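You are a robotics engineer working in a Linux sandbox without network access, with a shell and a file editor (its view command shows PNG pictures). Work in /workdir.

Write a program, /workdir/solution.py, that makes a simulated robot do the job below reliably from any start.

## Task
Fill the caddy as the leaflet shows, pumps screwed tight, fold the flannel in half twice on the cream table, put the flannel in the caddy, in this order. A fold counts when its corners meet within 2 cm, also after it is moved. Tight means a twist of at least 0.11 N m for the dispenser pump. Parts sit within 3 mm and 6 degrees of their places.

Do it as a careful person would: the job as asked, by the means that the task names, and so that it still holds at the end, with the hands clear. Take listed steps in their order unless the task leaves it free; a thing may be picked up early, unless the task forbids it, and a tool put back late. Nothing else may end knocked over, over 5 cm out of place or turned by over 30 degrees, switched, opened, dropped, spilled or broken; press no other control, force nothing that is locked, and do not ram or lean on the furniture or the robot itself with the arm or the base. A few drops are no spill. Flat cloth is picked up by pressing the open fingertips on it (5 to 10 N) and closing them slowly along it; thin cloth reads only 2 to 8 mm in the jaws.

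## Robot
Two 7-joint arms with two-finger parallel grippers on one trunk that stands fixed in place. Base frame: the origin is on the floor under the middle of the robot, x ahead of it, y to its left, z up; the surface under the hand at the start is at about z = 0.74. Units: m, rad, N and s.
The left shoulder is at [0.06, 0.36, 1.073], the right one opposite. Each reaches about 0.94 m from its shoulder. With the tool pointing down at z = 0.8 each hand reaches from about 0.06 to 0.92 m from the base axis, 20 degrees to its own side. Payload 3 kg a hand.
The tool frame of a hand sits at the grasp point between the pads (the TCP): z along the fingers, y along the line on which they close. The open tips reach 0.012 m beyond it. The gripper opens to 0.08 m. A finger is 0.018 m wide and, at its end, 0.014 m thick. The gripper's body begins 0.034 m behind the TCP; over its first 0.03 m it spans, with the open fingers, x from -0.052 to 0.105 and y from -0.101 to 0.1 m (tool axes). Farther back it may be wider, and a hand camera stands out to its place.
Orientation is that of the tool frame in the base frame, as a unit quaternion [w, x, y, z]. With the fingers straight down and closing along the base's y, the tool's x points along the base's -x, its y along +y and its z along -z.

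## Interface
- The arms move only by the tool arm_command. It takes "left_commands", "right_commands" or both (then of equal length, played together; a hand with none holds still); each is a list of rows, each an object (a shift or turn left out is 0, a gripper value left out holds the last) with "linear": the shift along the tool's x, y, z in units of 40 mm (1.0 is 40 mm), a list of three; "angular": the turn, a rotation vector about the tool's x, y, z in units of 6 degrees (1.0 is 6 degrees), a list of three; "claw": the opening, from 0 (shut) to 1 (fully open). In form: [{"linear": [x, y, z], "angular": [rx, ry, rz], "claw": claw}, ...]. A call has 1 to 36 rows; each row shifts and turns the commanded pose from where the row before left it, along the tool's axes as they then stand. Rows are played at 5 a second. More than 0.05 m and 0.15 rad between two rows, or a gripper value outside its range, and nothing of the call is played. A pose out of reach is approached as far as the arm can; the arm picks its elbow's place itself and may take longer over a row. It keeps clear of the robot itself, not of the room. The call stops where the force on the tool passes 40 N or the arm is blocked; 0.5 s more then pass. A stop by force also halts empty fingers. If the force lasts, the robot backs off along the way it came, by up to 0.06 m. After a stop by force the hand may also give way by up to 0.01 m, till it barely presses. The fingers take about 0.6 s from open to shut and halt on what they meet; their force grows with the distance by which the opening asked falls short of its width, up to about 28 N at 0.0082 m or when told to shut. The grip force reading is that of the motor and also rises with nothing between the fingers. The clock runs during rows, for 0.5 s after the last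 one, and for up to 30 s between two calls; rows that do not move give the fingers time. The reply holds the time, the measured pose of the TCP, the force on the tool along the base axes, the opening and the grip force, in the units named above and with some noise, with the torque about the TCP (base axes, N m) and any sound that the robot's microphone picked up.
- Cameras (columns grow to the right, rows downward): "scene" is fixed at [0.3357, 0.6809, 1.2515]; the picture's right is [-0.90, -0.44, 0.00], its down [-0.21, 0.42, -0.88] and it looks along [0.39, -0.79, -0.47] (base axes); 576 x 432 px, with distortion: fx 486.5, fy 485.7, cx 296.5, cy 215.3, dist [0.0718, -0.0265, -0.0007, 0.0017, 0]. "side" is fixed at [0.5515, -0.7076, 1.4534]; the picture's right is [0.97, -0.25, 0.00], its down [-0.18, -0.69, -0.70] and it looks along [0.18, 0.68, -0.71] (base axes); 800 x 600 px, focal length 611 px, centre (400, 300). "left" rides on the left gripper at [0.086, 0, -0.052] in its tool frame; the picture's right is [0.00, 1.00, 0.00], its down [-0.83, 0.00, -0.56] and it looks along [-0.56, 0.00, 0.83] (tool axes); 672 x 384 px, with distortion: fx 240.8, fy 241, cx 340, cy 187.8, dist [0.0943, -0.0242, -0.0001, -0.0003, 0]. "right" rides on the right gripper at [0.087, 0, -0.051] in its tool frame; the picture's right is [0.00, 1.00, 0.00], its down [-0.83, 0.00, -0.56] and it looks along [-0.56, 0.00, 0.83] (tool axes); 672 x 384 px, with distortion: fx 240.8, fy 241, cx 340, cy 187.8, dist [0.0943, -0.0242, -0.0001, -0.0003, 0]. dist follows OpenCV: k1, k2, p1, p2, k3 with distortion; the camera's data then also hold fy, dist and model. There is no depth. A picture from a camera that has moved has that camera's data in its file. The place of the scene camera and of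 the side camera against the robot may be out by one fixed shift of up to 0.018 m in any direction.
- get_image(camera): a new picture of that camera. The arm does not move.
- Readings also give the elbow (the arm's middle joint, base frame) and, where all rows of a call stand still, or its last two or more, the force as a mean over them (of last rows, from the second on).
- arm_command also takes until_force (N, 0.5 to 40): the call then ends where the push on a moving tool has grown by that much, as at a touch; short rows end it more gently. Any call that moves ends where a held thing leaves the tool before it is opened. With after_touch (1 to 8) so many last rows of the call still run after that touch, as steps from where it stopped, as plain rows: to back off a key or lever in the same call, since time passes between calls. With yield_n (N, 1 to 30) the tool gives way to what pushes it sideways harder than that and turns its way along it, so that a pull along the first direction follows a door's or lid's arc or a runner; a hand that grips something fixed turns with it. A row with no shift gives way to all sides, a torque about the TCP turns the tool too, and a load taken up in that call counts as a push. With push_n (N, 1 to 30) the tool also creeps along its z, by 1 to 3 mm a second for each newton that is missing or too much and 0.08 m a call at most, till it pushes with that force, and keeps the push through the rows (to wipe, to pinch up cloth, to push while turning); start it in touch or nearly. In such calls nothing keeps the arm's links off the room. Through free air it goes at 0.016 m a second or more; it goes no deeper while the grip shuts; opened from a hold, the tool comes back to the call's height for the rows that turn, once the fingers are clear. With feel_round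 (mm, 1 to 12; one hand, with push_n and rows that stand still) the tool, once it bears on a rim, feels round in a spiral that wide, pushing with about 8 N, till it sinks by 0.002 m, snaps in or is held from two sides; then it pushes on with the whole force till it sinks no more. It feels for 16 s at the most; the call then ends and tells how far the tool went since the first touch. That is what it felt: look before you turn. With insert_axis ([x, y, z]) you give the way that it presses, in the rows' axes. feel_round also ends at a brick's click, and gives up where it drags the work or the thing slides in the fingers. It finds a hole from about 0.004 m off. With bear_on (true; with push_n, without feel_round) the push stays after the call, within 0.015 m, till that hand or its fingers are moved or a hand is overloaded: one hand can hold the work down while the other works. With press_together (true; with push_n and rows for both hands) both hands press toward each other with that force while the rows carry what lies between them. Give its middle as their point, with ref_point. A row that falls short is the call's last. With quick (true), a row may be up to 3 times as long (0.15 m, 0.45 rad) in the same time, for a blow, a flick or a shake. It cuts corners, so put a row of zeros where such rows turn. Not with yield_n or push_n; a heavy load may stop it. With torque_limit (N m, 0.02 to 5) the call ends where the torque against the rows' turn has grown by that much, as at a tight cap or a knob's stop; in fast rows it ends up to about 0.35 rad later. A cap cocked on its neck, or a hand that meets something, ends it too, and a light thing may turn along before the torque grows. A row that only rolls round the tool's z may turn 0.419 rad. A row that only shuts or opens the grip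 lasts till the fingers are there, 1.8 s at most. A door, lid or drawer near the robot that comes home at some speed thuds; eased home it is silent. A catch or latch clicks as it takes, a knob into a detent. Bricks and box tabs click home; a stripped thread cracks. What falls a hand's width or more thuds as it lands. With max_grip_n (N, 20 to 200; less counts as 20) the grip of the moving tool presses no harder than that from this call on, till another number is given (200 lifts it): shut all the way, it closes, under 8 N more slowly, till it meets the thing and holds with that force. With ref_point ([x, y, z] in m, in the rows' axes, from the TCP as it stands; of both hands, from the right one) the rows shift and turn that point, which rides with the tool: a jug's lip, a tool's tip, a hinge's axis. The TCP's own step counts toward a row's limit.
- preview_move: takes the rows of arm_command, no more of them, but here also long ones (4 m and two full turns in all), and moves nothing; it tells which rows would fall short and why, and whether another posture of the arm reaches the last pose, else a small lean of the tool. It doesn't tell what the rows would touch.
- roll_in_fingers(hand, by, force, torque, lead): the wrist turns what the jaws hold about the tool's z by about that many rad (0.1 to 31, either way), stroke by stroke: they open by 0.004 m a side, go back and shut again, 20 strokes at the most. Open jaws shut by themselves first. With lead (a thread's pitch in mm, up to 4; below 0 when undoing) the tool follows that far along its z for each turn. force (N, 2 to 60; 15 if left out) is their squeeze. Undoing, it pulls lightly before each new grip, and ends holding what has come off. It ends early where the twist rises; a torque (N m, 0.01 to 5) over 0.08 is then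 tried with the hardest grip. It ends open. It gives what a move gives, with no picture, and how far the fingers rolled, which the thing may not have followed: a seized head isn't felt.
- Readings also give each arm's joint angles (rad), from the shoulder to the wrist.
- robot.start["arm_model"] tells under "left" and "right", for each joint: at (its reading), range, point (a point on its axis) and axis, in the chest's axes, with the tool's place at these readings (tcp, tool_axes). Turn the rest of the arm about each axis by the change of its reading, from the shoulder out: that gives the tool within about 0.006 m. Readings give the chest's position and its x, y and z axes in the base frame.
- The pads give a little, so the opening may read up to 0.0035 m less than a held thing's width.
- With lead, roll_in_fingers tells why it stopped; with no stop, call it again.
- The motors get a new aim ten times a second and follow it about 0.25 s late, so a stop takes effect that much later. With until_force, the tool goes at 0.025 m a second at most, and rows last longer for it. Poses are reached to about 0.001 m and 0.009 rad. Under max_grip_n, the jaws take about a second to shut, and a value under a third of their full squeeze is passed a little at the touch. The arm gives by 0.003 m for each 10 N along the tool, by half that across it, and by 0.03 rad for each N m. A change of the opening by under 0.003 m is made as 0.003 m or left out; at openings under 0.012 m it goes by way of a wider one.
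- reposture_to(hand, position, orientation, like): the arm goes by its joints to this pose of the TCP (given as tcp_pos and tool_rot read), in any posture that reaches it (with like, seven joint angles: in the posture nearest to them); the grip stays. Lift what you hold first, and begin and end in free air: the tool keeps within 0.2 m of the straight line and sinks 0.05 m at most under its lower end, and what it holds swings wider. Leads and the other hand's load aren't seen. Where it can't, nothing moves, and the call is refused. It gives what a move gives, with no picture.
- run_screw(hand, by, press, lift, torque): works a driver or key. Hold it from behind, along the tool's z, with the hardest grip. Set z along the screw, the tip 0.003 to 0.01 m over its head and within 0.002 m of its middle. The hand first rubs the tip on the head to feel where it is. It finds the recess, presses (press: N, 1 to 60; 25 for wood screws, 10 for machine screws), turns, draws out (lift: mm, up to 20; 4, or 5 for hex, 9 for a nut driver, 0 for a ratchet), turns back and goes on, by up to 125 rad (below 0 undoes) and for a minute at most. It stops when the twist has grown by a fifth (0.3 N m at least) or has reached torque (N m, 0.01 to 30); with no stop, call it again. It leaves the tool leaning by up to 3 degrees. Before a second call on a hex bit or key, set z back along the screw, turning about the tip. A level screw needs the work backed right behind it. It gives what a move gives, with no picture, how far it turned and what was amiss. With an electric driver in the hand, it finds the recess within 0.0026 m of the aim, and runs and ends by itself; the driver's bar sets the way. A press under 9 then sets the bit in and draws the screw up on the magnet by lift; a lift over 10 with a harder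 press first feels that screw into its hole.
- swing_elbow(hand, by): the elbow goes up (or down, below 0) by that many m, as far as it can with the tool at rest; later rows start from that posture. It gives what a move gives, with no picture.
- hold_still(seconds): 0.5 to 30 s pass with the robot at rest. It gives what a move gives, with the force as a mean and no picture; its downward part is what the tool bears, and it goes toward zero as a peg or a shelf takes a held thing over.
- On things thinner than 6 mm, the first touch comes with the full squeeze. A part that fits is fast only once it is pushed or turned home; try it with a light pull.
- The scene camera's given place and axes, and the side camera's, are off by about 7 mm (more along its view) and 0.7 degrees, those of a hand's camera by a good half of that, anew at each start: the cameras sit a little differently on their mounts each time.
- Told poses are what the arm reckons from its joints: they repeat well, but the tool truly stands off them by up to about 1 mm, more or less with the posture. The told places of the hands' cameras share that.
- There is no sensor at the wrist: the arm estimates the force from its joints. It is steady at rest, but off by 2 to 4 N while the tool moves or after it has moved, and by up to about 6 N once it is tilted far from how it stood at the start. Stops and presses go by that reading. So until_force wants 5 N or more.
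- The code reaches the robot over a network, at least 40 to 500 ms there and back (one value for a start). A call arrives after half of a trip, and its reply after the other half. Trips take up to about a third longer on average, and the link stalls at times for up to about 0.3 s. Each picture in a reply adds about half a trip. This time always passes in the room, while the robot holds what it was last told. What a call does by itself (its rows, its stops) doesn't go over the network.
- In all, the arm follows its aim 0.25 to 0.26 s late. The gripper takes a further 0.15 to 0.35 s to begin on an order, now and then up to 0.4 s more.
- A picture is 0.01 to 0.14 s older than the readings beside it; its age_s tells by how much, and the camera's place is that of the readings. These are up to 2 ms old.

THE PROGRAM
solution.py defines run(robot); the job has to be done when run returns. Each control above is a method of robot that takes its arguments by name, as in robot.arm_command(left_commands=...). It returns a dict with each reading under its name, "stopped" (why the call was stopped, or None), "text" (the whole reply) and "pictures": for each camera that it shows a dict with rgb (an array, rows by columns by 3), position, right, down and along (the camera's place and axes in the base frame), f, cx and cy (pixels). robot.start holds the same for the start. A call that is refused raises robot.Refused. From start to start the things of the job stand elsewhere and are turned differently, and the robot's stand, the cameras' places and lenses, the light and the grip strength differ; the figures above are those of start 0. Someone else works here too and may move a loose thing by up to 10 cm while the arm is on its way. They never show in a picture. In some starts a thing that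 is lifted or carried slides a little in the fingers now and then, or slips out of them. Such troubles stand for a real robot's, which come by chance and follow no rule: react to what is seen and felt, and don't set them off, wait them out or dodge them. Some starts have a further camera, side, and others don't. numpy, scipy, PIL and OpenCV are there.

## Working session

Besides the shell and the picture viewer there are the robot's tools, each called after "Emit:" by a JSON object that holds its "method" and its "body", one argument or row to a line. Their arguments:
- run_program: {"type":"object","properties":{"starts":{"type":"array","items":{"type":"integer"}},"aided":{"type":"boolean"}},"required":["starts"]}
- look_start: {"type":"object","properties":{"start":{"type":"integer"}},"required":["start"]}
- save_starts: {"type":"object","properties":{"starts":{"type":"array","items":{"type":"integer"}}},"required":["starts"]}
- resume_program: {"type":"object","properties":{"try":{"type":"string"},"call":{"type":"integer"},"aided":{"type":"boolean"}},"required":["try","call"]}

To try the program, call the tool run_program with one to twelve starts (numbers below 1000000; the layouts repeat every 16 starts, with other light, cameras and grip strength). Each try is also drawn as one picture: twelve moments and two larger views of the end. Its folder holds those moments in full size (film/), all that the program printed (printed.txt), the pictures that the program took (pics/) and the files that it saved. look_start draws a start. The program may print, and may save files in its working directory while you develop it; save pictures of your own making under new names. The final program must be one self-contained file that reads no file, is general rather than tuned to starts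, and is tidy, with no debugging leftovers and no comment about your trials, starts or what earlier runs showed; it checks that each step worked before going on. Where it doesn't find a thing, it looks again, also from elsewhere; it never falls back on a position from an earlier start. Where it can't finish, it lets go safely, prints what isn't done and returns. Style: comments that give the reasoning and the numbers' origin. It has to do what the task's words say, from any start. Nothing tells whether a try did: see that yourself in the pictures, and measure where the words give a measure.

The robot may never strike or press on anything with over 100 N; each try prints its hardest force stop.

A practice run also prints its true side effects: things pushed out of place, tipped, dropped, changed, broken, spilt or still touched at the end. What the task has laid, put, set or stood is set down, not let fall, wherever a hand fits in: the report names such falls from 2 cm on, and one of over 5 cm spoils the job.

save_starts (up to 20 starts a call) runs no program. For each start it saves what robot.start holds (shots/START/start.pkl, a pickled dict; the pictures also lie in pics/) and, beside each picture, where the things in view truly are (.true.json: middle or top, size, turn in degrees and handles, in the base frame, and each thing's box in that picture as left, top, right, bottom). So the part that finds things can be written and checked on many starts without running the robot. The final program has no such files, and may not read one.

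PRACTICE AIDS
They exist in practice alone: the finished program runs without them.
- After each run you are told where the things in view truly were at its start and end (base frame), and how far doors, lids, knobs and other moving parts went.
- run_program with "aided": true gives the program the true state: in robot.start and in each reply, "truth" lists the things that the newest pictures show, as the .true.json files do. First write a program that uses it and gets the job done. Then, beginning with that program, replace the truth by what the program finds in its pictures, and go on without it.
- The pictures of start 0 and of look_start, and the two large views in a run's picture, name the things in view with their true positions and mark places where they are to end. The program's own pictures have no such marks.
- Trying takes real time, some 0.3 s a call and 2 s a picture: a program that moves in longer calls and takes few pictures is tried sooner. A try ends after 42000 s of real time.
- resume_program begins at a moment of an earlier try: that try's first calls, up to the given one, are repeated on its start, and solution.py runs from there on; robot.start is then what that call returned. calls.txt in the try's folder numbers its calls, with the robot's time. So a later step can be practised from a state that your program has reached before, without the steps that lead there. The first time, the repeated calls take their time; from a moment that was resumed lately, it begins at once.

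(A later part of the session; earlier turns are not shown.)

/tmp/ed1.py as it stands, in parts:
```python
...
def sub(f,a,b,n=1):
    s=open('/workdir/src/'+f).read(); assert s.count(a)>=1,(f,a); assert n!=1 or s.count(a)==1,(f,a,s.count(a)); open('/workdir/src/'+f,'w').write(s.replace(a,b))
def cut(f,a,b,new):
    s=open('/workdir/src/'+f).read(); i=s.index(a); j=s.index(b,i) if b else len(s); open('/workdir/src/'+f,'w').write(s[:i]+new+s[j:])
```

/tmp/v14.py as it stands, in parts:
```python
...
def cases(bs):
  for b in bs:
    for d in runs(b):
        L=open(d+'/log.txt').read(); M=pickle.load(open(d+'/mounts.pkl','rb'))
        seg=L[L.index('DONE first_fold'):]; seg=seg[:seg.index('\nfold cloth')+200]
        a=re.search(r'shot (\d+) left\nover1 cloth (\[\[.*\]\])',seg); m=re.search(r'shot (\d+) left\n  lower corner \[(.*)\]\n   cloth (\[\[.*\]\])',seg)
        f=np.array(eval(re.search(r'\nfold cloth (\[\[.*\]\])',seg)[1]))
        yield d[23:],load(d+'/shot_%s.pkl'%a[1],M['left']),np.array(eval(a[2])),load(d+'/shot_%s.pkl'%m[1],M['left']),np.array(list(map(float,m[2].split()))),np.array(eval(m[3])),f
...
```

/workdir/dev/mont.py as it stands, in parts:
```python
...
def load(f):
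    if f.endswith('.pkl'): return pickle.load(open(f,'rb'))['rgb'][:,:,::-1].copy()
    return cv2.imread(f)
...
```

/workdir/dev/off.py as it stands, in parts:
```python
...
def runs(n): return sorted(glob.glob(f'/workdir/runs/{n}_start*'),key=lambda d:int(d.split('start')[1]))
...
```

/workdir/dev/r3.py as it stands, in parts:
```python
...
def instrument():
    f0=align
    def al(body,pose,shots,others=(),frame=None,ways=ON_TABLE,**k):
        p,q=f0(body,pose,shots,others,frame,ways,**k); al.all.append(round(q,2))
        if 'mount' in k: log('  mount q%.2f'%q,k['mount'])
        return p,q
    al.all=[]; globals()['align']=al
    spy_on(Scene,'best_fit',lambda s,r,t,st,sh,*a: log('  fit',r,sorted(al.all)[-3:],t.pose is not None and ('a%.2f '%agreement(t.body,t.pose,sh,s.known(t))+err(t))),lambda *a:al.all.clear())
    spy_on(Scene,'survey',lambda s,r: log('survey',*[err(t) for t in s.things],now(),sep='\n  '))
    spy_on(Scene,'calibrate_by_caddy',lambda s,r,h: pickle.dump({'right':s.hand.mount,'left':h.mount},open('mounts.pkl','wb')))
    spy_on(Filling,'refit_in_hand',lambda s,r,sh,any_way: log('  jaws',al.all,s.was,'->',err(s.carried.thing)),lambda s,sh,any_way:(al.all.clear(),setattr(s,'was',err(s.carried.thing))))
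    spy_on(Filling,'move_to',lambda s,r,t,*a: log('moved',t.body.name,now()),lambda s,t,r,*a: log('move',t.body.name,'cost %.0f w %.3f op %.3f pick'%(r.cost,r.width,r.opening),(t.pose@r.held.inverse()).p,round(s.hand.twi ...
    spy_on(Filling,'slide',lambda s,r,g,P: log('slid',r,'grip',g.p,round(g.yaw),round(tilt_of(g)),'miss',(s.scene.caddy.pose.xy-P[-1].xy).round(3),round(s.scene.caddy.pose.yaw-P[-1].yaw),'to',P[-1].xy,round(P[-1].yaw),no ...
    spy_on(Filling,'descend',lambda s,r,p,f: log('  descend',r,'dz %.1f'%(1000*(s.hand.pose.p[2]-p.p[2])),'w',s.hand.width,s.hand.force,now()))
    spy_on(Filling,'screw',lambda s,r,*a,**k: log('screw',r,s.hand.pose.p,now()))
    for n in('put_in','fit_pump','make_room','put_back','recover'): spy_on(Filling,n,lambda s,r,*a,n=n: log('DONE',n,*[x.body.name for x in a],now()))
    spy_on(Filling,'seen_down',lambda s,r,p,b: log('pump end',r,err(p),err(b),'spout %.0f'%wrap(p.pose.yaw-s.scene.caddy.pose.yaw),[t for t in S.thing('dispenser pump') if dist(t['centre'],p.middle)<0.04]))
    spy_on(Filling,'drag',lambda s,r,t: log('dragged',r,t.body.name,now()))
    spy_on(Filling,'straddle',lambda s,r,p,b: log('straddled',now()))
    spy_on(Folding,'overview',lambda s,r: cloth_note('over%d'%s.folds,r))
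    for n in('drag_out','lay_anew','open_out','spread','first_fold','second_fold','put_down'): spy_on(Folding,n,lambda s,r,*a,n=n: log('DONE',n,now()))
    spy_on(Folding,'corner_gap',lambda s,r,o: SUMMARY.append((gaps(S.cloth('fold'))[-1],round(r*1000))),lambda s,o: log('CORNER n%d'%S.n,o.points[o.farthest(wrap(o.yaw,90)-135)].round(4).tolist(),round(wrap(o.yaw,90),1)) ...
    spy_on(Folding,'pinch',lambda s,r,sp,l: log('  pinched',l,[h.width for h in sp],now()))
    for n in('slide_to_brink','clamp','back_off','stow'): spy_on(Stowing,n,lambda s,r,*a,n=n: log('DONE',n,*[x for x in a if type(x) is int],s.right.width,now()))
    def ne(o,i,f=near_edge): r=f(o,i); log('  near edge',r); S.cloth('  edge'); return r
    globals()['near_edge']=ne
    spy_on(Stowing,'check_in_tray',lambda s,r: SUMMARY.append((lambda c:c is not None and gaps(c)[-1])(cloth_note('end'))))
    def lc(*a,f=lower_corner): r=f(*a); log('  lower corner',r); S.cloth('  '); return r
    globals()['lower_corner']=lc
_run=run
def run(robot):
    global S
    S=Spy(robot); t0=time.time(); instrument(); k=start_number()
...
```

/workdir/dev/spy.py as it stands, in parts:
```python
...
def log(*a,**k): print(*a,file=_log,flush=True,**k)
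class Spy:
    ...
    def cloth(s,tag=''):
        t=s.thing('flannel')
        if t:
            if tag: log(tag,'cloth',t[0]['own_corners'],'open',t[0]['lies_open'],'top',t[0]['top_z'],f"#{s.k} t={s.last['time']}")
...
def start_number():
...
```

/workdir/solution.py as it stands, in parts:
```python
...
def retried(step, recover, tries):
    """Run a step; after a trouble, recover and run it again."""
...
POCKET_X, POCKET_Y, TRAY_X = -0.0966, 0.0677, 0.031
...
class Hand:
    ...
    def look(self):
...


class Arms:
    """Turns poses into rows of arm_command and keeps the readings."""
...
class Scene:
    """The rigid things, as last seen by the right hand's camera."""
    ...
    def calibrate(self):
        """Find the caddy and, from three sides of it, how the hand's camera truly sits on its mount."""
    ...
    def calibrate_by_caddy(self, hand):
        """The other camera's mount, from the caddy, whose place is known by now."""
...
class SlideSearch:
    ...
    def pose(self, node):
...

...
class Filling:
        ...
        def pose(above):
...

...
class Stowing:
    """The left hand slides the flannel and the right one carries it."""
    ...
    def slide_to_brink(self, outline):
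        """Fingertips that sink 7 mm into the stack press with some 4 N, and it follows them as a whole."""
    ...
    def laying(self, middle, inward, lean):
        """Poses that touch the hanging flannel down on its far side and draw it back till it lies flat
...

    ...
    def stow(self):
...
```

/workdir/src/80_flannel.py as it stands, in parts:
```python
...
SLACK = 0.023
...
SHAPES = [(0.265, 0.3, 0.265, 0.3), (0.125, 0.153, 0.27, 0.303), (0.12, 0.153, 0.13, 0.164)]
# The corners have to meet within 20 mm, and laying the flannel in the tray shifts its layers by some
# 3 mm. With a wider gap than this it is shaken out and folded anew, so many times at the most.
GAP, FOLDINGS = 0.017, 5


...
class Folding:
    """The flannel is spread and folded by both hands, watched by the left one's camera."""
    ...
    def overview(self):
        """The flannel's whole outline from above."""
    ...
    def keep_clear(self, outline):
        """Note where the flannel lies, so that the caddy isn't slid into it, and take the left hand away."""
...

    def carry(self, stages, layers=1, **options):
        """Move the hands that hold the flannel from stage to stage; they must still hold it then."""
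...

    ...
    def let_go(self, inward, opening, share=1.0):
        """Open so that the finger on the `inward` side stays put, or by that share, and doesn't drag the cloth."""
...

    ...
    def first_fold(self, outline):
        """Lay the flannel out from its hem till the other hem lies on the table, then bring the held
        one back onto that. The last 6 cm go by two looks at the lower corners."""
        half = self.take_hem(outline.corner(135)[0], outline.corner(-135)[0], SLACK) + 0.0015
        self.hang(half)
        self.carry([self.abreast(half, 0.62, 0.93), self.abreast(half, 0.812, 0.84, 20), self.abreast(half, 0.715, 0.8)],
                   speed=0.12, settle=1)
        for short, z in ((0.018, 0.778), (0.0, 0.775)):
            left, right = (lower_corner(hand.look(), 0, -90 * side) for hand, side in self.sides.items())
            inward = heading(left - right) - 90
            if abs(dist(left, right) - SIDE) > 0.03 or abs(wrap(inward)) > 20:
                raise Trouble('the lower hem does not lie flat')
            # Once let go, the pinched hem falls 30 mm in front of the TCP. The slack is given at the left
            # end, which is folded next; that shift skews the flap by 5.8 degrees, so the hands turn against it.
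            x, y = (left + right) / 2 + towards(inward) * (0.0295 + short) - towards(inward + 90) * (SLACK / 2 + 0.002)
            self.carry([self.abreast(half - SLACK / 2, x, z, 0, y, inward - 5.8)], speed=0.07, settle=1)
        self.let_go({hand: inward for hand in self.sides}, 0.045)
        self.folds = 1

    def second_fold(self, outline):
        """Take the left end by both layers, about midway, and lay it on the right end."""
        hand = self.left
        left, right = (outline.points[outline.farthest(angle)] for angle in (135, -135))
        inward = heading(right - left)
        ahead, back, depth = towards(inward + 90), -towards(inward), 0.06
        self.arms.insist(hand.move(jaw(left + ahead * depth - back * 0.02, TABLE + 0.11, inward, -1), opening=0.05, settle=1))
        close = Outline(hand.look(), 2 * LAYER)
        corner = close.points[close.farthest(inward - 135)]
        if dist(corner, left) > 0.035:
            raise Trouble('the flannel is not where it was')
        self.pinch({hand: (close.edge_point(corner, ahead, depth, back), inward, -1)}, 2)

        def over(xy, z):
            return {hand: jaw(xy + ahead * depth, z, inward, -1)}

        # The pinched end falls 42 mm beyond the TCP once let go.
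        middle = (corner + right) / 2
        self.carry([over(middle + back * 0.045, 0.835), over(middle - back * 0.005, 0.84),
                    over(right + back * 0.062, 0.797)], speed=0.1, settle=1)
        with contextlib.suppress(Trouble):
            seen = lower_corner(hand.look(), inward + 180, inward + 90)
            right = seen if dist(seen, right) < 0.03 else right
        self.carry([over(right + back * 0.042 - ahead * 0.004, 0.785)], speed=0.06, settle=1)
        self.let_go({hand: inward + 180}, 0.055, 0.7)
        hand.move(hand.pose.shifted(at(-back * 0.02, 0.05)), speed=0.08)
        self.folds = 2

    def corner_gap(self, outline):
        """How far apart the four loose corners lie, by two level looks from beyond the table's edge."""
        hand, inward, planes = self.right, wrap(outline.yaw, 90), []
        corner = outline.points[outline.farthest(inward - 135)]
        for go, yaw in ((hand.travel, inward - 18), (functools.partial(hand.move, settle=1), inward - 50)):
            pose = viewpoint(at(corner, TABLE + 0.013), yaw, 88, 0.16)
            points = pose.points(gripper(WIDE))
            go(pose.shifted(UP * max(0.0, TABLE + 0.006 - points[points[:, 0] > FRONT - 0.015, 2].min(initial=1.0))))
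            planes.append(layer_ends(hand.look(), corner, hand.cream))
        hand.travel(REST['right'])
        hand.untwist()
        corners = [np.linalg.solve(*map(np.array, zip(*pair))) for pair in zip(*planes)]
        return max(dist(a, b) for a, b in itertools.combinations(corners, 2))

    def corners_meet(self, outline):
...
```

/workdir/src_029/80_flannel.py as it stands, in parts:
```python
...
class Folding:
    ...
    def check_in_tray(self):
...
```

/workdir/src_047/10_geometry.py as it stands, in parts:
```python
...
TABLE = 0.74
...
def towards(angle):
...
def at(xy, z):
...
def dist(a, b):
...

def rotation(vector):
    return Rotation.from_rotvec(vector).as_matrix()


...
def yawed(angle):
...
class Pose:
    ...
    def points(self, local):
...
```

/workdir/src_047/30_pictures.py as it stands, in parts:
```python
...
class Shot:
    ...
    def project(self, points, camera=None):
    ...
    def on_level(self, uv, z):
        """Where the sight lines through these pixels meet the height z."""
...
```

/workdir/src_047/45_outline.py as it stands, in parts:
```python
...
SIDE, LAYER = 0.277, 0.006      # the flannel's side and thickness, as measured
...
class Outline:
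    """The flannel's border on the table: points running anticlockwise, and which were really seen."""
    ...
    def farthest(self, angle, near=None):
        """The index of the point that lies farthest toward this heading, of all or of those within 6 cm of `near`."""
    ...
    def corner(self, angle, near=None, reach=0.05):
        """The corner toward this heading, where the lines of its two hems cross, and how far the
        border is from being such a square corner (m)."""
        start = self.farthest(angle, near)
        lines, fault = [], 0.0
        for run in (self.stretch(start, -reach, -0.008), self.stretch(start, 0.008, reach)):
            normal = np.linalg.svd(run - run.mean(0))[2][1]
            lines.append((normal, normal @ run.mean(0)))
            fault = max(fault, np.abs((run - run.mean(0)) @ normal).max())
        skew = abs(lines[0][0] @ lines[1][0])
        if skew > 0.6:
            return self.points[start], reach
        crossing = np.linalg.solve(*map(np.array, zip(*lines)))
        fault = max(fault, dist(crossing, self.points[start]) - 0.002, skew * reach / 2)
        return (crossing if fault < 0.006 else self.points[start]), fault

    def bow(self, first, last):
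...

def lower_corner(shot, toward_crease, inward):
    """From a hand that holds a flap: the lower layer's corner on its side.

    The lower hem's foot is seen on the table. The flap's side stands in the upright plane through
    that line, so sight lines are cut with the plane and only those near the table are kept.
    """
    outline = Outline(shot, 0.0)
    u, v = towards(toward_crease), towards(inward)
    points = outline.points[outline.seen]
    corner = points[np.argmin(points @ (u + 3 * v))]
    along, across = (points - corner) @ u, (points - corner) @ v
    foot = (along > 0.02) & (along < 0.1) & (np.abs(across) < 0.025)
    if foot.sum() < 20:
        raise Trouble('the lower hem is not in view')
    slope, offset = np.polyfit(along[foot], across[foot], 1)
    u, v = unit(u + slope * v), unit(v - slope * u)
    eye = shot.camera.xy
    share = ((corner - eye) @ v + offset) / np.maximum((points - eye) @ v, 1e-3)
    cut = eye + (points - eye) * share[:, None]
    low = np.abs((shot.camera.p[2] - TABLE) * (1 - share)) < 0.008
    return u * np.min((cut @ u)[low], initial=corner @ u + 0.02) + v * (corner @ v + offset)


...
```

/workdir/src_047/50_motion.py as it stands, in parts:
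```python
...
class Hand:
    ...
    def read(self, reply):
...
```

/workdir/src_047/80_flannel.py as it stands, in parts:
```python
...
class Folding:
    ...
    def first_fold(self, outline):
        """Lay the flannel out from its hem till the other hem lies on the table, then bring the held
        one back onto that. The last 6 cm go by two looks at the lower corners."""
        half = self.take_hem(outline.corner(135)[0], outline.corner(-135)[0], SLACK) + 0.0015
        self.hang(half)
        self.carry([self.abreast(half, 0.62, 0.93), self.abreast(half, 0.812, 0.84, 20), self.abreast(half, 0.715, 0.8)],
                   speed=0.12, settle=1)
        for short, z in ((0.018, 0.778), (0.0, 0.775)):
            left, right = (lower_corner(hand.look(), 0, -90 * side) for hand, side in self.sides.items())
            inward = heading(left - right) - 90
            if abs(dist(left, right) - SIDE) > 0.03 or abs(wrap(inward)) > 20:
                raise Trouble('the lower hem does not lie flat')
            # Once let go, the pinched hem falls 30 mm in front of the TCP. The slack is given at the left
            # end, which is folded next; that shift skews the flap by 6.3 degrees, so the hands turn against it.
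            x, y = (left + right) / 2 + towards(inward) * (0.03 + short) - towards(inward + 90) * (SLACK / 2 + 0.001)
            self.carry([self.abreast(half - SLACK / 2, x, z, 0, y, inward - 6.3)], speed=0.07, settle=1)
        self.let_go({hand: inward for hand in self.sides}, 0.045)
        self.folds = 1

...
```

```bash
cd /workdir; cat > /tmp/t20.py <<'E'
exec(open('/tmp/v14.py').read().split("if __name__")[0])
Fo=[];En=[];D=[]
for (n,so,a,s,r,h,f),d in zip(cases(['047','048']),runs('047')+runs('048')):
    L=open(d+'/log.txt').read()
    o=Outline(s,0.0); p=o.points[o.farthest(-110,r)]; v=s.on_level(s.project(at(p,TABLE)),TABLE+0.01)[:2]
    rel=lambda c,yaw=0:(c[:,:2]-c[3,:2])@yawed(yaw)[:2,:2]*1000
    Fo.append(rel(f)); D.append((v-r)*1000)
    if L.count('\nfold cloth')==1:
        t=[x for x in pickle.load(open(sorted(glob.glob(d+'/shot_*'))[-1],'rb'))['readings']['truth'] if x['name']=='caddy'][0]
        En.append(rel(np.array(eval(re.search(r'\nend cloth (\[\[.*\]\])',L)[1])),t['yaw']+90)-rel(f))
Fo,En,D=map(np.array,(Fo,En,D)); D-=D.mean(0); print(En.mean(0)[:3].ravel(),En.std(0)[:3].ravel())
G=lambda c:np.linalg.norm(c[...,:,None,:]-c[...,None,:,:],axis=-1).max((-1,-2))
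rng=np.random.default_rng(0); N=rng.normal(0,1,(24,20,4,2))
def ev(x,new=1):
    F=Fo.copy(); F[:,:2]+=new*D[:,None]; F[:,:2]+=x[:2]; F[:,1:3,0]+=x[2]; F[:,1:3,1]+=x[3]
    g=G(F); e=G(F[:,None]+En[None]+N); return g.mean(),(g>16).mean(),e.mean(),(e>20).mean(),(e>18).mean()
print('old',np.round(ev(np.zeros(4),0),3))
for x in ([0,0,0,0],[0,0,-2,0],[0,0,-4,0],[0,0,-2,2],[0,0,-4,2],[0,0,-4,4],[2,0,-4,2],[0,2,-4,2],[0,-2,-4,2],[-2,0,-4,2],[0,0,-6,4]): print(x,np.round(ev(np.array(x,float)),3))
E
./py /tmp/t20.py
```

```text
[ 3.61 -1.35  7.12 -3.49  4.78 -4.33] [4.43 2.66 2.79 1.88 2.26 1.53]
old [ 9.93  0.04 14.1   0.07  0.15]
[0, 0, 0, 0] [ 8.62  0.04 13.14  0.03  0.09]
[0, 0, -2, 0] [ 8.69  0.04 12.1   0.02  0.05]
[0, 0, -4, 0] [ 9.35  0.04 11.54  0.02  0.05]
[0, 0, -2, 2] [ 8.54  0.04 11.21  0.01  0.03]
[0, 0, -4, 2] [ 9.3   0.04 10.67  0.02  0.04]
[0, 0, -4, 4] [ 9.9   0.04 10.25  0.01  0.04]
[2, 0, -4, 2] [ 9.25  0.04 11.44  0.02  0.06]
[0, 2, -4, 2] [ 9.61  0.04 10.78  0.01  0.04]
[0, -2, -4, 2] [ 9.41  0.04 11.02  0.02  0.05]
[-2, 0, -4, 2] [ 9.91  0.04 10.37  0.01  0.04]
[0, 0, -6, 4] [11.2   0.04 10.33  0.03  0.04]
```

```bash
cd /workdir; cp -r src src_048; python3 - <<'E'
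exec(open('/tmp/ed1.py').read())
F='80_flannel.py'
sub(F,'''# The corners have to meet within 20 mm, and laying the flannel in the tray shifts its layers by some
# 3 mm. With a wider gap than this it is shaken out and folded anew, so many times at the most.
GAP, FOLDINGS = 0.017, 5
''','''# Laying it in the tray shifts the layers, from the lowest up, by about this (away from the robot, to the left).
SETTLING = np.array([(0, 0), (5, -4), (7, -3), (4, -1)]) / 1000
# The corners have to meet within 20 mm, before and after that, and are seen to about 2 mm. With a wider
# gap than this the flannel is shaken out and folded anew, so many times at the most.
GAP, FOLDINGS = 0.018, 5
''')
sub(F,'''            # Once let go, the pinched hem falls 30 mm in front of the TCP. The slack is given at the left
            # end, which is folded next; that shift skews the flap by 5.8 degrees, so the hands turn against it.
''','''            # Once let go, the pinched hem falls 30 mm in front of the TCP; it is to jut out by 2 mm, against the
            # SETTLING. The slack is given at the left end, which is folded next. That shift skews the flap by
            # 6.3 degrees, so the hands turn against it.
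''')
sub(F,'towards(inward) * (0.0295 + short) - towards(inward + 90) * (SLACK / 2 + 0.002)','towards(inward) * (0.028 + short) - towards(inward + 90) * (SLACK / 2 + 0.001)')
sub(F,'inward - 5.8)','inward - 6.3)')
cut(F,'''        # The pinched end falls 42 mm''','''        self.let_go({hand: inward + 180}''','''        middle = (corner + right) / 2
        self.carry([over(middle + back * 0.045, 0.835), over(middle - back * 0.005, 0.84),
                    over(right + back * 0.062, 0.797)], speed=0.1, settle=1)
        # The pull has shifted the right end. The pinched one falls 38 mm beyond the TCP once let go.
        with contextlib.suppress(Trouble):
            right = upper_corner(hand.look(), inward - 20, right)
        self.carry([over(right + back * 0.038 - ahead * 0.003, 0.785)], speed=0.06, settle=1)
''')
sub(F,'''        """How far apart the four loose corners lie, by two level looks from beyond the table's edge."""''','''        """How far apart the four loose corners lie or will lie, by two level looks from beyond the table's edge."""''')
sub(F,'''        corners = [np.linalg.solve(*map(np.array, zip(*pair))) for pair in zip(*planes)]
        return max(dist(a, b) for a, b in itertools.combinations(corners, 2))
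''','''        corners = np.array([crossing(lines) for lines in zip(*planes)]) @ yawed(inward)[:2, :2]
        return max(dist(a, b) for four in (corners, corners + SETTLING) for a, b in itertools.combinations(four, 2))
''')
sub(F,"lower_corner(hand.look(), 0, -90 * side)","lower_corner(hand.look(), -90 * side)")
O='45_outline.py'
sub(O,'''def lower_corner(shot, toward_crease, inward):
    """From a hand that holds a flap: the lower layer's corner on its side.
''','''def upper_corner(shot, angle, near):
    """The corner toward this heading of the upper of two layers, which from close by hides the lower one's."""
    outline = Outline(shot, 0.0)
    behind = at(outline.points[outline.farthest(angle, near)], TABLE)
    return shot.on_level(shot.project(behind), TABLE + 1.7 * LAYER)[:2]


def lower_corner(shot, inward):
    """From a hand that brings a flap toward the robot: the lower layer's corner on its side.
''')
sub(O,"u, v = towards(toward_crease), towards(inward)","u, v = towards(0), towards(inward)")
sub(O,'''        crossing = np.linalg.solve(*map(np.array, zip(*lines)))
        fault = max(fault, dist(crossing, self.points[start]) - 0.002, skew * reach / 2)
        return (crossing if fault < 0.006 else self.points[start]), fault
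''','''        corner = crossing(lines)
        fault = max(fault, dist(corner, self.points[start]) - 0.002, skew * reach / 2)
        return (corner if fault < 0.006 else self.points[start]), fault
''')
sub('10_geometry.py','''def rotation(vector):''','''def crossing(lines):
    """Where two lines meet, each given by its normal and its offset along that."""
    return np.linalg.solve(*map(np.array, zip(*lines)))


def rotation(vector):''')
R='../dev/r3.py'
sub(R,"    globals()['lower_corner']=lc\n","""    globals()['lower_corner']=lc
    def uc(*a,f=upper_corner): r=f(*a); log('  lower corner',r); S.cloth('  '); return r
    globals()['upper_corner']=uc
""")
E
grep -n "crossing" src/*.py | cut -c1-140; python3 dev/lint.py | grep -v "unused local"
cat > dev/e27.py <<'E'
# ---- cloth only: fold once, check, lay in the (empty) tray
def _run(robot):
    A=Arms(robot); sc=Scene(A.right); F=Folding(A,sc); W=Stowing(F); globals()['FOLDINGS']=1
    if 'vary' in globals(): vary(start_number())
    F.keep_clear(F.overview()); sc.calibrate(); sc.calibrate_by_caddy(A.left); sc.heaps=[]
    o=retried(F.fold,F.put_down,2); W.slide_to_brink(o); way=W.laying(sc.caddy.pose.points([TRAY_X,0,0.0])[:2],sc.caddy.pose.yaw+90,20)
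    F.fold=lambda:o; sc.relocate=lambda t:0; W.slide_to_brink=lambda o:0; W.way_into_tray=lambda:(20,way)
    W.stow(); W.check_in_tray()
E
cat src/[0-9]*.py dev/spy.py dev/r3.py dev/e27.py > solution.py; python3 -m py_compile solution.py; ls -d runs/035* | tr '\n' ' '; ./py - <<'E' 2>&1 | tail -3
E
cat py
```

```text
src/10_geometry.py:32:def crossing(lines):
src/45_outline.py:66:        corner = crossing(lines)
src/80_flannel.py:372:        corners = np.array([crossing(lines) for lines in zip(*planes)]) @ yawed(inward)[:2, :2]
twice []
unused []
lines 2276 longest 127
runs/035_start100 runs/035_start116 runs/035_start132 runs/035_start148 runs/035_start164 runs/035_start180 runs/035_start20 runs/035_start36 runs/035_start4 runs/035_start52 runs/035_start68 runs/035_start84 #!/bin/bash
cd /workdir; PYTHONPATH=$PYTHONPATH:/workdir/dev exec python3 "$@"
```

Emit:
{"method": "run_program", "body": {
  "starts": [324,340,356,372,388,404,420,436,452,468,484,500],
  "aided": true
}}

```text
start 324: the program ran to its end; ended at 219 s after 108 calls; force stops 0; side effects: none; picture: runs/049_start324/film.png
truly, at the start (base frame, m): caddy middle [0.851, -0.329, 0.755], turned -92.0 degrees; hand wash bottle middle [0.633, -0.181, 0.789], turned -79.0 degrees; hand lotion bottle middle [0.636, -0.294, 0.789], turned -102.0 degrees; soap bar middle [0.705, -0.157, 0.771], turned 8.0 degrees; dispenser pump middle [0.639, -0.427, 0.805], turned -108.0 degrees; dispenser pump middle [0.62, -0.483, 0.805], turned -108.0 degrees; flannel middle [0.765, 0.273, 0.761], its own corners [[0.864, 0.297, 0.744], [0.808, 0.173, 0.743], [0.818, 0.22, 0.769], [0.692, 0.39, 0.743]], 31% lying open; cream table top [0.915, -0.02, 0.74], turned -90.0 degrees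; caddy top [0.85, -0.36, 0.746], turned -92.0 degrees; pump holder middle [0.636, -0.457, 0.777], turned -108.0 degrees
truly, at the end (base frame, m): caddy middle [0.851, -0.329, 0.755], turned -92.0 degrees; hand wash bottle middle [0.633, -0.181, 0.789], turned -79.0 degrees; hand lotion bottle middle [0.636, -0.294, 0.789], turned -102.0 degrees; soap bar middle [0.705, -0.157, 0.771], turned 8.0 degrees; dispenser pump middle [0.639, -0.427, 0.805], turned -108.0 degrees; dispenser pump middle [0.62, -0.483, 0.805], turned -108.0 degrees; flannel middle [0.839, -0.357, 0.758], its own corners [[0.762, -0.401, 0.769], [0.767, -0.417, 0.761], [0.764, -0.412, 0.755], [0.766, -0.411, 0.749]], 27% lying open; cream table top [0.915, -0.02, 0.74], turned -90.0 degrees; caddy top [0.85, -0.36, 0.746], turned -92.0 degrees; pump holder middle [0.636, -0.457, 0.777], turned -108.0 degrees; leaflet middle [1.074, -0.16, 0.873], turned -90.0 degrees
[(9, 11), 17] 1416 218.5

start 340: the program ran to its end; ended at 205 s after 106 calls; force stops 0; side effects: none; picture: runs/049_start340/film.png
truly, at the start (base frame, m): caddy middle [0.851, -0.329, 0.755], turned -92.0 degrees; hand wash bottle middle [0.633, -0.181, 0.789], turned -79.0 degrees; hand lotion bottle middle [0.636, -0.295, 0.789], turned -102.0 degrees; soap bar middle [0.705, -0.157, 0.771], turned 8.0 degrees; dispenser pump middle [0.639, -0.427, 0.805], turned -108.0 degrees; dispenser pump middle [0.62, -0.484, 0.805], turned -108.0 degrees; flannel middle [0.765, 0.273, 0.761], its own corners [[0.864, 0.296, 0.744], [0.808, 0.173, 0.743], [0.818, 0.22, 0.769], [0.692, 0.39, 0.743]], 31% lying open; cream table top [0.915, -0.02, 0.74], turned -90.0 degrees; caddy top [0.85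, -0.36, 0.746], turned -92.0 degrees; pump holder middle [0.636, -0.457, 0.777], turned -108.0 degrees
truly, at the end (base frame, m): caddy middle [0.851, -0.329, 0.755], turned -92.0 degrees; hand wash bottle middle [0.633, -0.181, 0.789], turned -79.0 degrees; hand lotion bottle middle [0.636, -0.295, 0.789], turned -102.0 degrees; soap bar middle [0.705, -0.157, 0.771], turned 8.0 degrees; dispenser pump middle [0.639, -0.427, 0.805], turned -108.0 degrees; dispenser pump middle [0.62, -0.484, 0.805], turned -108.0 degrees; flannel middle [0.839, -0.359, 0.759], its own corners [[0.76, -0.411, 0.768], [0.773, -0.423, 0.761], [0.772, -0.42, 0.755], [0.771, -0.417, 0.749]], 28% lying open; cream table top [0.915, -0.02, 0.74], turned -90.0 degrees; caddy top [0.85, -0.36, 0.746], turned -92.0 degrees; pump holder middle [0.636, -0.457, 0.777], turned -108.0 degrees; leaflet middle [1.074, -0.16, 0.873], turned -90.0 degrees
[(10, 12), 18] 1375 204.7

start 356: the program ran to its end; ended at 229 s after 108 calls; force stops 0; side effects: none; picture: runs/049_start356/film.png
truly, at the start (base frame, m): caddy middle [0.851, -0.329, 0.755], turned -92.0 degrees; hand wash bottle middle [0.633, -0.181, 0.789], turned -79.0 degrees; hand lotion bottle middle [0.636, -0.295, 0.789], turned -102.0 degrees; soap bar middle [0.705, -0.157, 0.771], turned 8.0 degrees; dispenser pump middle [0.639, -0.427, 0.805], turned -108.0 degrees; dispenser pump middle [0.62, -0.484, 0.805], turned -108.0 degrees; flannel middle [0.765, 0.273, 0.761], its own corners [[0.864, 0.296, 0.744], [0.808, 0.173, 0.743], [0.818, 0.22, 0.769], [0.692, 0.39, 0.743]], 31% lying open; cream table top [0.915, -0.02, 0.74], turned -90.0 degrees; caddy top [0.85, -0.36, 0.746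], turned -92.0 degrees; pump holder middle [0.636, -0.457, 0.777], turned -108.0 degrees
truly, at the end (base frame, m): caddy middle [0.851, -0.329, 0.755], turned -92.0 degrees; hand wash bottle middle [0.633, -0.181, 0.789], turned -79.0 degrees; hand lotion bottle middle [0.636, -0.295, 0.789], turned -102.0 degrees; soap bar middle [0.705, -0.157, 0.771], turned 8.0 degrees; dispenser pump middle [0.639, -0.427, 0.805], turned -108.0 degrees; dispenser pump middle [0.62, -0.484, 0.805], turned -108.0 degrees; flannel middle [0.839, -0.361, 0.76], its own corners [[0.768, -0.421, 0.77], [0.773, -0.422, 0.761], [0.769, -0.42, 0.754], [0.767, -0.414, 0.749]], 26% lying open; cream table top [0.915, -0.02, 0.74], turned -90.0 degrees; caddy top [0.85, -0.36, 0.746], turned -92.0 degrees; pump holder middle [0.636, -0.457, 0.777], turned -108.0 degrees; leaflet middle [1.074, -0.16, 0.873], turned -90.0 degrees
[(6, 7), 10] 1476 228.5

start 372: the program ran to its end; ended at 236 s after 106 calls; force stops 0; side effects: none; picture: runs/049_start372/film.png
truly, at the start (base frame, m): caddy middle [0.851, -0.329, 0.755], turned -92.0 degrees; hand wash bottle middle [0.633, -0.181, 0.789], turned -79.0 degrees; hand lotion bottle middle [0.636, -0.294, 0.789], turned -102.0 degrees; soap bar middle [0.705, -0.157, 0.771], turned 8.0 degrees; dispenser pump middle [0.639, -0.427, 0.805], turned -108.0 degrees; dispenser pump middle [0.62, -0.483, 0.805], turned -108.0 degrees; flannel middle [0.765, 0.273, 0.761], its own corners [[0.864, 0.297, 0.744], [0.808, 0.173, 0.743], [0.818, 0.22, 0.769], [0.692, 0.39, 0.743]], 31% lying open; cream table top [0.915, -0.02, 0.74], turned -90.0 degrees; caddy top [0.85, -0.36, 0.746], turned -92.0 degrees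; pump holder middle [0.636, -0.457, 0.777], turned -108.0 degrees
truly, at the end (base frame, m): caddy middle [0.851, -0.329, 0.755], turned -92.0 degrees; hand wash bottle middle [0.633, -0.181, 0.789], turned -79.0 degrees; hand lotion bottle middle [0.636, -0.294, 0.789], turned -102.0 degrees; soap bar middle [0.705, -0.157, 0.771], turned 8.0 degrees; dispenser pump middle [0.639, -0.427, 0.805], turned -108.0 degrees; dispenser pump middle [0.62, -0.483, 0.805], turned -108.0 degrees; flannel middle [0.839, -0.359, 0.758], its own corners [[0.762, -0.406, 0.769], [0.768, -0.42, 0.761], [0.771, -0.419, 0.755], [0.773, -0.416, 0.749]], 28% lying open; cream table top [0.915, -0.02, 0.74], turned -90.0 degrees; caddy top [0.85, -0.36, 0.746], turned -92.0 degrees; pump holder middle [0.636, -0.457, 0.777], turned -108.0 degrees; leaflet middle [1.074, -0.16, 0.873], turned -90.0 degrees
[(12, 13), 16] 1433 235.4

start 388: the program ran to its end; ended at 231 s after 106 calls; force stops 0; side effects: none; picture: runs/049_start388/film.png
truly, at the start (base frame, m): caddy middle [0.851, -0.329, 0.755], turned -92.0 degrees; hand wash bottle middle [0.633, -0.181, 0.789], turned -79.0 degrees; hand lotion bottle middle [0.636, -0.294, 0.789], turned -102.0 degrees; soap bar middle [0.705, -0.157, 0.771], turned 8.0 degrees; dispenser pump middle [0.639, -0.427, 0.805], turned -108.0 degrees; dispenser pump middle [0.62, -0.483, 0.805], turned -108.0 degrees; flannel middle [0.765, 0.273, 0.761], its own corners [[0.864, 0.297, 0.744], [0.808, 0.173, 0.743], [0.818, 0.22, 0.769], [0.692, 0.39, 0.743]], 31% lying open; cream table top [0.915, -0.02, 0.74], turned -90.0 degrees; caddy top [0.85, -0.36, 0.746], turned -92.0 degrees; pump holder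 middle [0.636, -0.457, 0.777], turned -108.0 degrees
truly, at the end (base frame, m): caddy middle [0.851, -0.329, 0.755], turned -92.0 degrees; hand wash bottle middle [0.633, -0.181, 0.789], turned -79.0 degrees; hand lotion bottle middle [0.636, -0.294, 0.789], turned -102.0 degrees; soap bar middle [0.705, -0.157, 0.771], turned 8.0 degrees; dispenser pump middle [0.639, -0.427, 0.805], turned -108.0 degrees; dispenser pump middle [0.62, -0.483, 0.805], turned -108.0 degrees; flannel middle [0.84, -0.36, 0.76], its own corners [[0.771, -0.422, 0.769], [0.774, -0.417, 0.761], [0.769, -0.419, 0.755], [0.769, -0.419, 0.749]], 25% lying open; cream table top [0.915, -0.02, 0.74], turned -90.0 degrees; caddy top [0.85, -0.36, 0.746], turned -92.0 degrees; pump holder middle [0.636, -0.457, 0.777], turned -108.0 degrees; leaflet middle [1.074, -0.16, 0.873], turned -90.0 degrees
[(6, 8), 6] 1479 230.7

start 404: the program ran to its end; ended at 216 s after 106 calls; force stops 0; side effects: none; picture: runs/049_start404/film.png
truly, at the start (base frame, m): caddy middle [0.851, -0.329, 0.755], turned -92.0 degrees; hand wash bottle middle [0.633, -0.181, 0.789], turned -79.0 degrees; hand lotion bottle middle [0.636, -0.294, 0.789], turned -102.0 degrees; soap bar middle [0.705, -0.157, 0.771], turned 8.0 degrees; dispenser pump middle [0.639, -0.427, 0.805], turned -108.0 degrees; dispenser pump middle [0.62, -0.483, 0.805], turned -108.0 degrees; flannel middle [0.765, 0.273, 0.761], its own corners [[0.864, 0.297, 0.744], [0.808, 0.173, 0.743], [0.818, 0.22, 0.769], [0.692, 0.39, 0.743]], 31% lying open; cream table top [0.915, -0.02, 0.74], turned -90.0 degrees; caddy top [0.85, -0.36, 0.746], turned -92.0 degrees; pump holder middle [0.636, -0.457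, 0.777], turned -108.0 degrees
truly, at the end (base frame, m): caddy middle [0.851, -0.329, 0.755], turned -92.0 degrees; hand wash bottle middle [0.633, -0.181, 0.789], turned -79.0 degrees; hand lotion bottle middle [0.636, -0.294, 0.789], turned -102.0 degrees; soap bar middle [0.705, -0.157, 0.771], turned 8.0 degrees; dispenser pump middle [0.639, -0.427, 0.805], turned -108.0 degrees; dispenser pump middle [0.62, -0.483, 0.805], turned -108.0 degrees; flannel middle [0.84, -0.358, 0.758], its own corners [[0.763, -0.408, 0.768], [0.77, -0.42, 0.761], [0.769, -0.417, 0.755], [0.77, -0.413, 0.749]], 28% lying open; cream table top [0.915, -0.02, 0.74], turned -90.0 degrees; caddy top [0.85, -0.36, 0.746], turned -92.0 degrees; pump holder middle [0.636, -0.457, 0.777], turned -108.0 degrees; leaflet middle [1.074, -0.16, 0.873], turned -90.0 degrees
[(10, 9), 14] 1356 215.2

start 420: the program ran to its end; ended at 201 s after 107 calls; force stops 0; side effects: none; picture: runs/049_start420/film.png
truly, at the start (base frame, m): caddy middle [0.851, -0.329, 0.755], turned -92.0 degrees; hand wash bottle middle [0.633, -0.181, 0.789], turned -79.0 degrees; hand lotion bottle middle [0.636, -0.295, 0.789], turned -102.0 degrees; soap bar middle [0.705, -0.157, 0.771], turned 8.0 degrees; dispenser pump middle [0.639, -0.427, 0.805], turned -108.0 degrees; dispenser pump middle [0.62, -0.484, 0.805], turned -108.0 degrees; flannel middle [0.765, 0.273, 0.761], its own corners [[0.864, 0.296, 0.744], [0.808, 0.173, 0.743], [0.818, 0.22, 0.769], [0.692, 0.39, 0.743]], 31% lying open; cream table top [0.915, -0.02, 0.74], turned -90.0 degrees; caddy top [0.85, -0.36, 0.746], turned -92.0 degrees; pump holder middle [0.636, -0.457, 0.777], turned -108.0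 degrees
truly, at the end (base frame, m): caddy middle [0.851, -0.329, 0.755], turned -92.0 degrees; hand wash bottle middle [0.633, -0.181, 0.789], turned -79.0 degrees; hand lotion bottle middle [0.636, -0.295, 0.789], turned -102.0 degrees; soap bar middle [0.705, -0.157, 0.771], turned 8.0 degrees; dispenser pump middle [0.639, -0.427, 0.805], turned -108.0 degrees; dispenser pump middle [0.62, -0.484, 0.805], turned -108.0 degrees; flannel middle [0.838, -0.36, 0.759], its own corners [[0.765, -0.418, 0.769], [0.772, -0.423, 0.761], [0.768, -0.419, 0.755], [0.769, -0.415, 0.749]], 27% lying open; cream table top [0.915, -0.02, 0.74], turned -90.0 degrees; caddy top [0.85, -0.36, 0.746], turned -92.0 degrees; pump holder middle [0.636, -0.457, 0.777], turned -108.0 degrees; leaflet middle [1.074, -0.16, 0.873], turned -90.0 degrees
[(8, 8), 9] 1284 200.3

start 436: the program ran to its end; ended at 224 s after 108 calls; force stops 0; side effects: none; picture: runs/049_start436/film.png
truly, at the start (base frame, m): caddy middle [0.851, -0.329, 0.755], turned -92.0 degrees; hand wash bottle middle [0.633, -0.181, 0.789], turned -79.0 degrees; hand lotion bottle middle [0.636, -0.295, 0.789], turned -102.0 degrees; soap bar middle [0.705, -0.157, 0.771], turned 8.0 degrees; dispenser pump middle [0.639, -0.427, 0.805], turned -108.0 degrees; dispenser pump middle [0.62, -0.484, 0.805], turned -108.0 degrees; flannel middle [0.765, 0.273, 0.761], its own corners [[0.864, 0.296, 0.744], [0.808, 0.173, 0.743], [0.818, 0.22, 0.769], [0.692, 0.39, 0.743]], 31% lying open; cream table top [0.915, -0.02, 0.74], turned -90.0 degrees; caddy top [0.85, -0.36, 0.746], turned -92.0 degrees
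truly, at the end (base frame, m): caddy middle [0.851, -0.329, 0.755], turned -92.0 degrees; hand wash bottle middle [0.633, -0.181, 0.789], turned -79.0 degrees; hand lotion bottle middle [0.636, -0.295, 0.789], turned -102.0 degrees; soap bar middle [0.705, -0.157, 0.771], turned 8.0 degrees; dispenser pump middle [0.639, -0.427, 0.805], turned -108.0 degrees; dispenser pump middle [0.62, -0.484, 0.805], turned -108.0 degrees; flannel middle [0.84, -0.365, 0.76], its own corners [[0.767, -0.419, 0.769], [0.774, -0.421, 0.762], [0.771, -0.425, 0.754], [0.769, -0.421, 0.749]], 26% lying open; cream table top [0.915, -0.02, 0.74], turned -90.0 degrees; caddy top [0.85, -0.36, 0.746], turned -92.0 degrees; pump holder middle [0.636, -0.457, 0.777], turned -108.0 degrees; leaflet middle [1.074, -0.16, 0.873], turned -90.0 degrees
[(4, 9), 7] 1373 223.7

start 452: the program ran to its end; ended at 222 s after 106 calls; force stops 0; side effects: none; picture: runs/049_start452/film.png
truly, at the start (base frame, m): caddy middle [0.851, -0.329, 0.755], turned -92.0 degrees; hand wash bottle middle [0.633, -0.181, 0.789], turned -79.0 degrees; hand lotion bottle middle [0.636, -0.295, 0.789], turned -102.0 degrees; soap bar middle [0.705, -0.157, 0.771], turned 8.0 degrees; dispenser pump middle [0.639, -0.427, 0.805], turned -108.0 degrees; dispenser pump middle [0.62, -0.484, 0.805], turned -108.0 degrees; flannel middle [0.765, 0.273, 0.761], its own corners [[0.864, 0.296, 0.744], [0.808, 0.173, 0.743], [0.818, 0.22, 0.769], [0.692, 0.39, 0.743]], 31% lying open; cream table top [0.915, -0.02, 0.74], turned -90.0 degrees; caddy top [0.85, -0.36, 0.746], turned -92.0 degrees; pump holder middle [0.636, -0.457, 0.777], turned -108.0 degrees
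truly, at the end (base frame, m): caddy middle [0.851, -0.329, 0.755], turned -92.0 degrees; hand wash bottle middle [0.633, -0.181, 0.789], turned -79.0 degrees; hand lotion bottle middle [0.636, -0.295, 0.789], turned -102.0 degrees; soap bar middle [0.705, -0.157, 0.771], turned 8.0 degrees; dispenser pump middle [0.639, -0.427, 0.805], turned -108.0 degrees; dispenser pump middle [0.62, -0.484, 0.805], turned -108.0 degrees; flannel middle [0.84, -0.358, 0.758], its own corners [[0.768, -0.41, 0.769], [0.768, -0.419, 0.76], [0.767, -0.417, 0.754], [0.767, -0.409, 0.749]], 27% lying open; cream table top [0.915, -0.02, 0.74], turned -90.0 degrees; caddy top [0.85, -0.36, 0.746], turned -92.0 degrees; pump holder middle [0.636, -0.457, 0.777], turned -108.0 degrees; leaflet middle [1.074, -0.16, 0.873], turned -90.0 degrees
Not done: the flannel's corners lie 19 mm apart.
[(16, 19), 10] 1379 221.0

start 468: the program ran to its end; ended at 218 s after 106 calls; force stops 0; side effects: none; picture: runs/049_start468/film.png
truly, at the start (base frame, m): caddy middle [0.851, -0.329, 0.755], turned -92.0 degrees; hand wash bottle middle [0.633, -0.181, 0.789], turned -79.0 degrees; hand lotion bottle middle [0.636, -0.295, 0.789], turned -102.0 degrees; soap bar middle [0.705, -0.157, 0.771], turned 8.0 degrees; dispenser pump middle [0.639, -0.427, 0.805], turned -108.0 degrees; dispenser pump middle [0.62, -0.484, 0.805], turned -108.0 degrees; flannel middle [0.765, 0.273, 0.761], its own corners [[0.864, 0.296, 0.744], [0.808, 0.173, 0.743], [0.818, 0.22, 0.769], [0.692, 0.39, 0.743]], 31% lying open; cream table top [0.915, -0.02, 0.74], turned -90.0 degrees; caddy top [0.85, -0.36, 0.746], turned -92.0 degrees
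truly, at the end (base frame, m): caddy middle [0.851, -0.329, 0.755], turned -92.0 degrees; hand wash bottle middle [0.633, -0.181, 0.789], turned -79.0 degrees; hand lotion bottle middle [0.636, -0.295, 0.789], turned -102.0 degrees; soap bar middle [0.705, -0.157, 0.771], turned 8.0 degrees; dispenser pump middle [0.639, -0.427, 0.805], turned -108.0 degrees; dispenser pump middle [0.62, -0.484, 0.805], turned -108.0 degrees; flannel middle [0.843, -0.358, 0.759], its own corners [[0.768, -0.404, 0.769], [0.771, -0.419, 0.761], [0.77, -0.413, 0.755], [0.77, -0.411, 0.749]], 28% lying open; cream table top [0.915, -0.02, 0.74], turned -90.0 degrees; caddy top [0.85, -0.36, 0.746], turned -92.0 degrees; pump holder middle [0.636, -0.457, 0.777], turned -108.0 degrees; leaflet middle [1.074, -0.16, 0.873], turned -90.0 degrees
[(10, 12), 15] 1341 217.4

start 484: the program ran to its end; ended at 234 s after 107 calls; force stops 0; side effects: none; picture: runs/049_start484/film.png
truly, at the start (base frame, m): caddy middle [0.851, -0.329, 0.755], turned -92.0 degrees; hand wash bottle middle [0.633, -0.181, 0.789], turned -79.0 degrees; hand lotion bottle middle [0.636, -0.295, 0.789], turned -102.0 degrees; soap bar middle [0.705, -0.157, 0.771], turned 8.0 degrees; dispenser pump middle [0.639, -0.427, 0.805], turned -108.0 degrees; dispenser pump middle [0.62, -0.484, 0.805], turned -108.0 degrees; flannel middle [0.765, 0.273, 0.761], its own corners [[0.864, 0.296, 0.744], [0.808, 0.173, 0.743], [0.818, 0.22, 0.769], [0.692, 0.39, 0.743]], 31% lying open; cream table top [0.915, -0.02, 0.74], turned -90.0 degrees; caddy top [0.85, -0.36, 0.746], turned -92.0 degrees; pump holder middle [0.636, -0.457, 0.777], turned -108.0 degrees
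truly, at the end (base frame, m): caddy middle [0.851, -0.329, 0.755], turned -92.0 degrees; hand wash bottle middle [0.633, -0.181, 0.789], turned -79.0 degrees; hand lotion bottle middle [0.636, -0.295, 0.789], turned -102.0 degrees; soap bar middle [0.705, -0.157, 0.771], turned 8.0 degrees; dispenser pump middle [0.639, -0.427, 0.805], turned -108.0 degrees; dispenser pump middle [0.62, -0.484, 0.805], turned -108.0 degrees; flannel middle [0.843, -0.366, 0.76], its own corners [[0.771, -0.42, 0.77], [0.78, -0.428, 0.761], [0.773, -0.427, 0.755], [0.773, -0.423, 0.749]], 26% lying open; cream table top [0.915, -0.02, 0.74], turned -90.0 degrees; caddy top [0.85, -0.36, 0.746], turned -92.0 degrees; pump holder middle [0.636, -0.457, 0.777], turned -108.0 degrees; leaflet middle [1.074, -0.16, 0.873], turned -90.0 degrees
[(11, 11), 12] 1441 233.0

start 500: the program ran to its end; ended at 198 s after 107 calls; force stops 0; side effects: none; picture: runs/049_start500/film.png
truly, at the start (base frame, m): caddy middle [0.851, -0.329, 0.755], turned -92.0 degrees; hand wash bottle middle [0.633, -0.181, 0.789], turned -79.0 degrees; hand lotion bottle middle [0.636, -0.295, 0.789], turned -102.0 degrees; soap bar middle [0.705, -0.157, 0.771], turned 8.0 degrees; dispenser pump middle [0.639, -0.427, 0.805], turned -108.0 degrees; dispenser pump middle [0.62, -0.484, 0.805], turned -108.0 degrees; flannel middle [0.765, 0.273, 0.761], its own corners [[0.864, 0.296, 0.744], [0.808, 0.173, 0.743], [0.818, 0.22, 0.769], [0.692, 0.39, 0.743]], 31% lying open; cream table top [0.915, -0.02, 0.74], turned -90.0 degrees; caddy top [0.85, -0.36, 0.746], turned -92.0 degrees; pump holder middle [0.636, -0.457, 0.777], turned -108.0 degrees
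truly, at the end (base frame, m): caddy middle [0.851, -0.329, 0.755], turned -92.0 degrees; hand wash bottle middle [0.633, -0.181, 0.789], turned -79.0 degrees; hand lotion bottle middle [0.636, -0.295, 0.789], turned -102.0 degrees; soap bar middle [0.705, -0.157, 0.771], turned 8.0 degrees; dispenser pump middle [0.639, -0.427, 0.805], turned -108.0 degrees; dispenser pump middle [0.62, -0.484, 0.805], turned -108.0 degrees; flannel middle [0.841, -0.358, 0.758], its own corners [[0.761, -0.401, 0.77], [0.77, -0.422, 0.761], [0.77, -0.414, 0.755], [0.773, -0.413, 0.749]], 29% lying open; cream table top [0.915, -0.02, 0.74], turned -90.0 degrees; caddy top [0.85, -0.36, 0.746], turned -92.0 degrees; pump holder middle [0.636, -0.457, 0.777], turned -108.0 degrees; leaflet middle [1.074, -0.16, 0.873], turned -90.0 degrees
Not done: the flannel's corners lie 32 mm apart.
[(15, 32), 23] 1292 197.4
```

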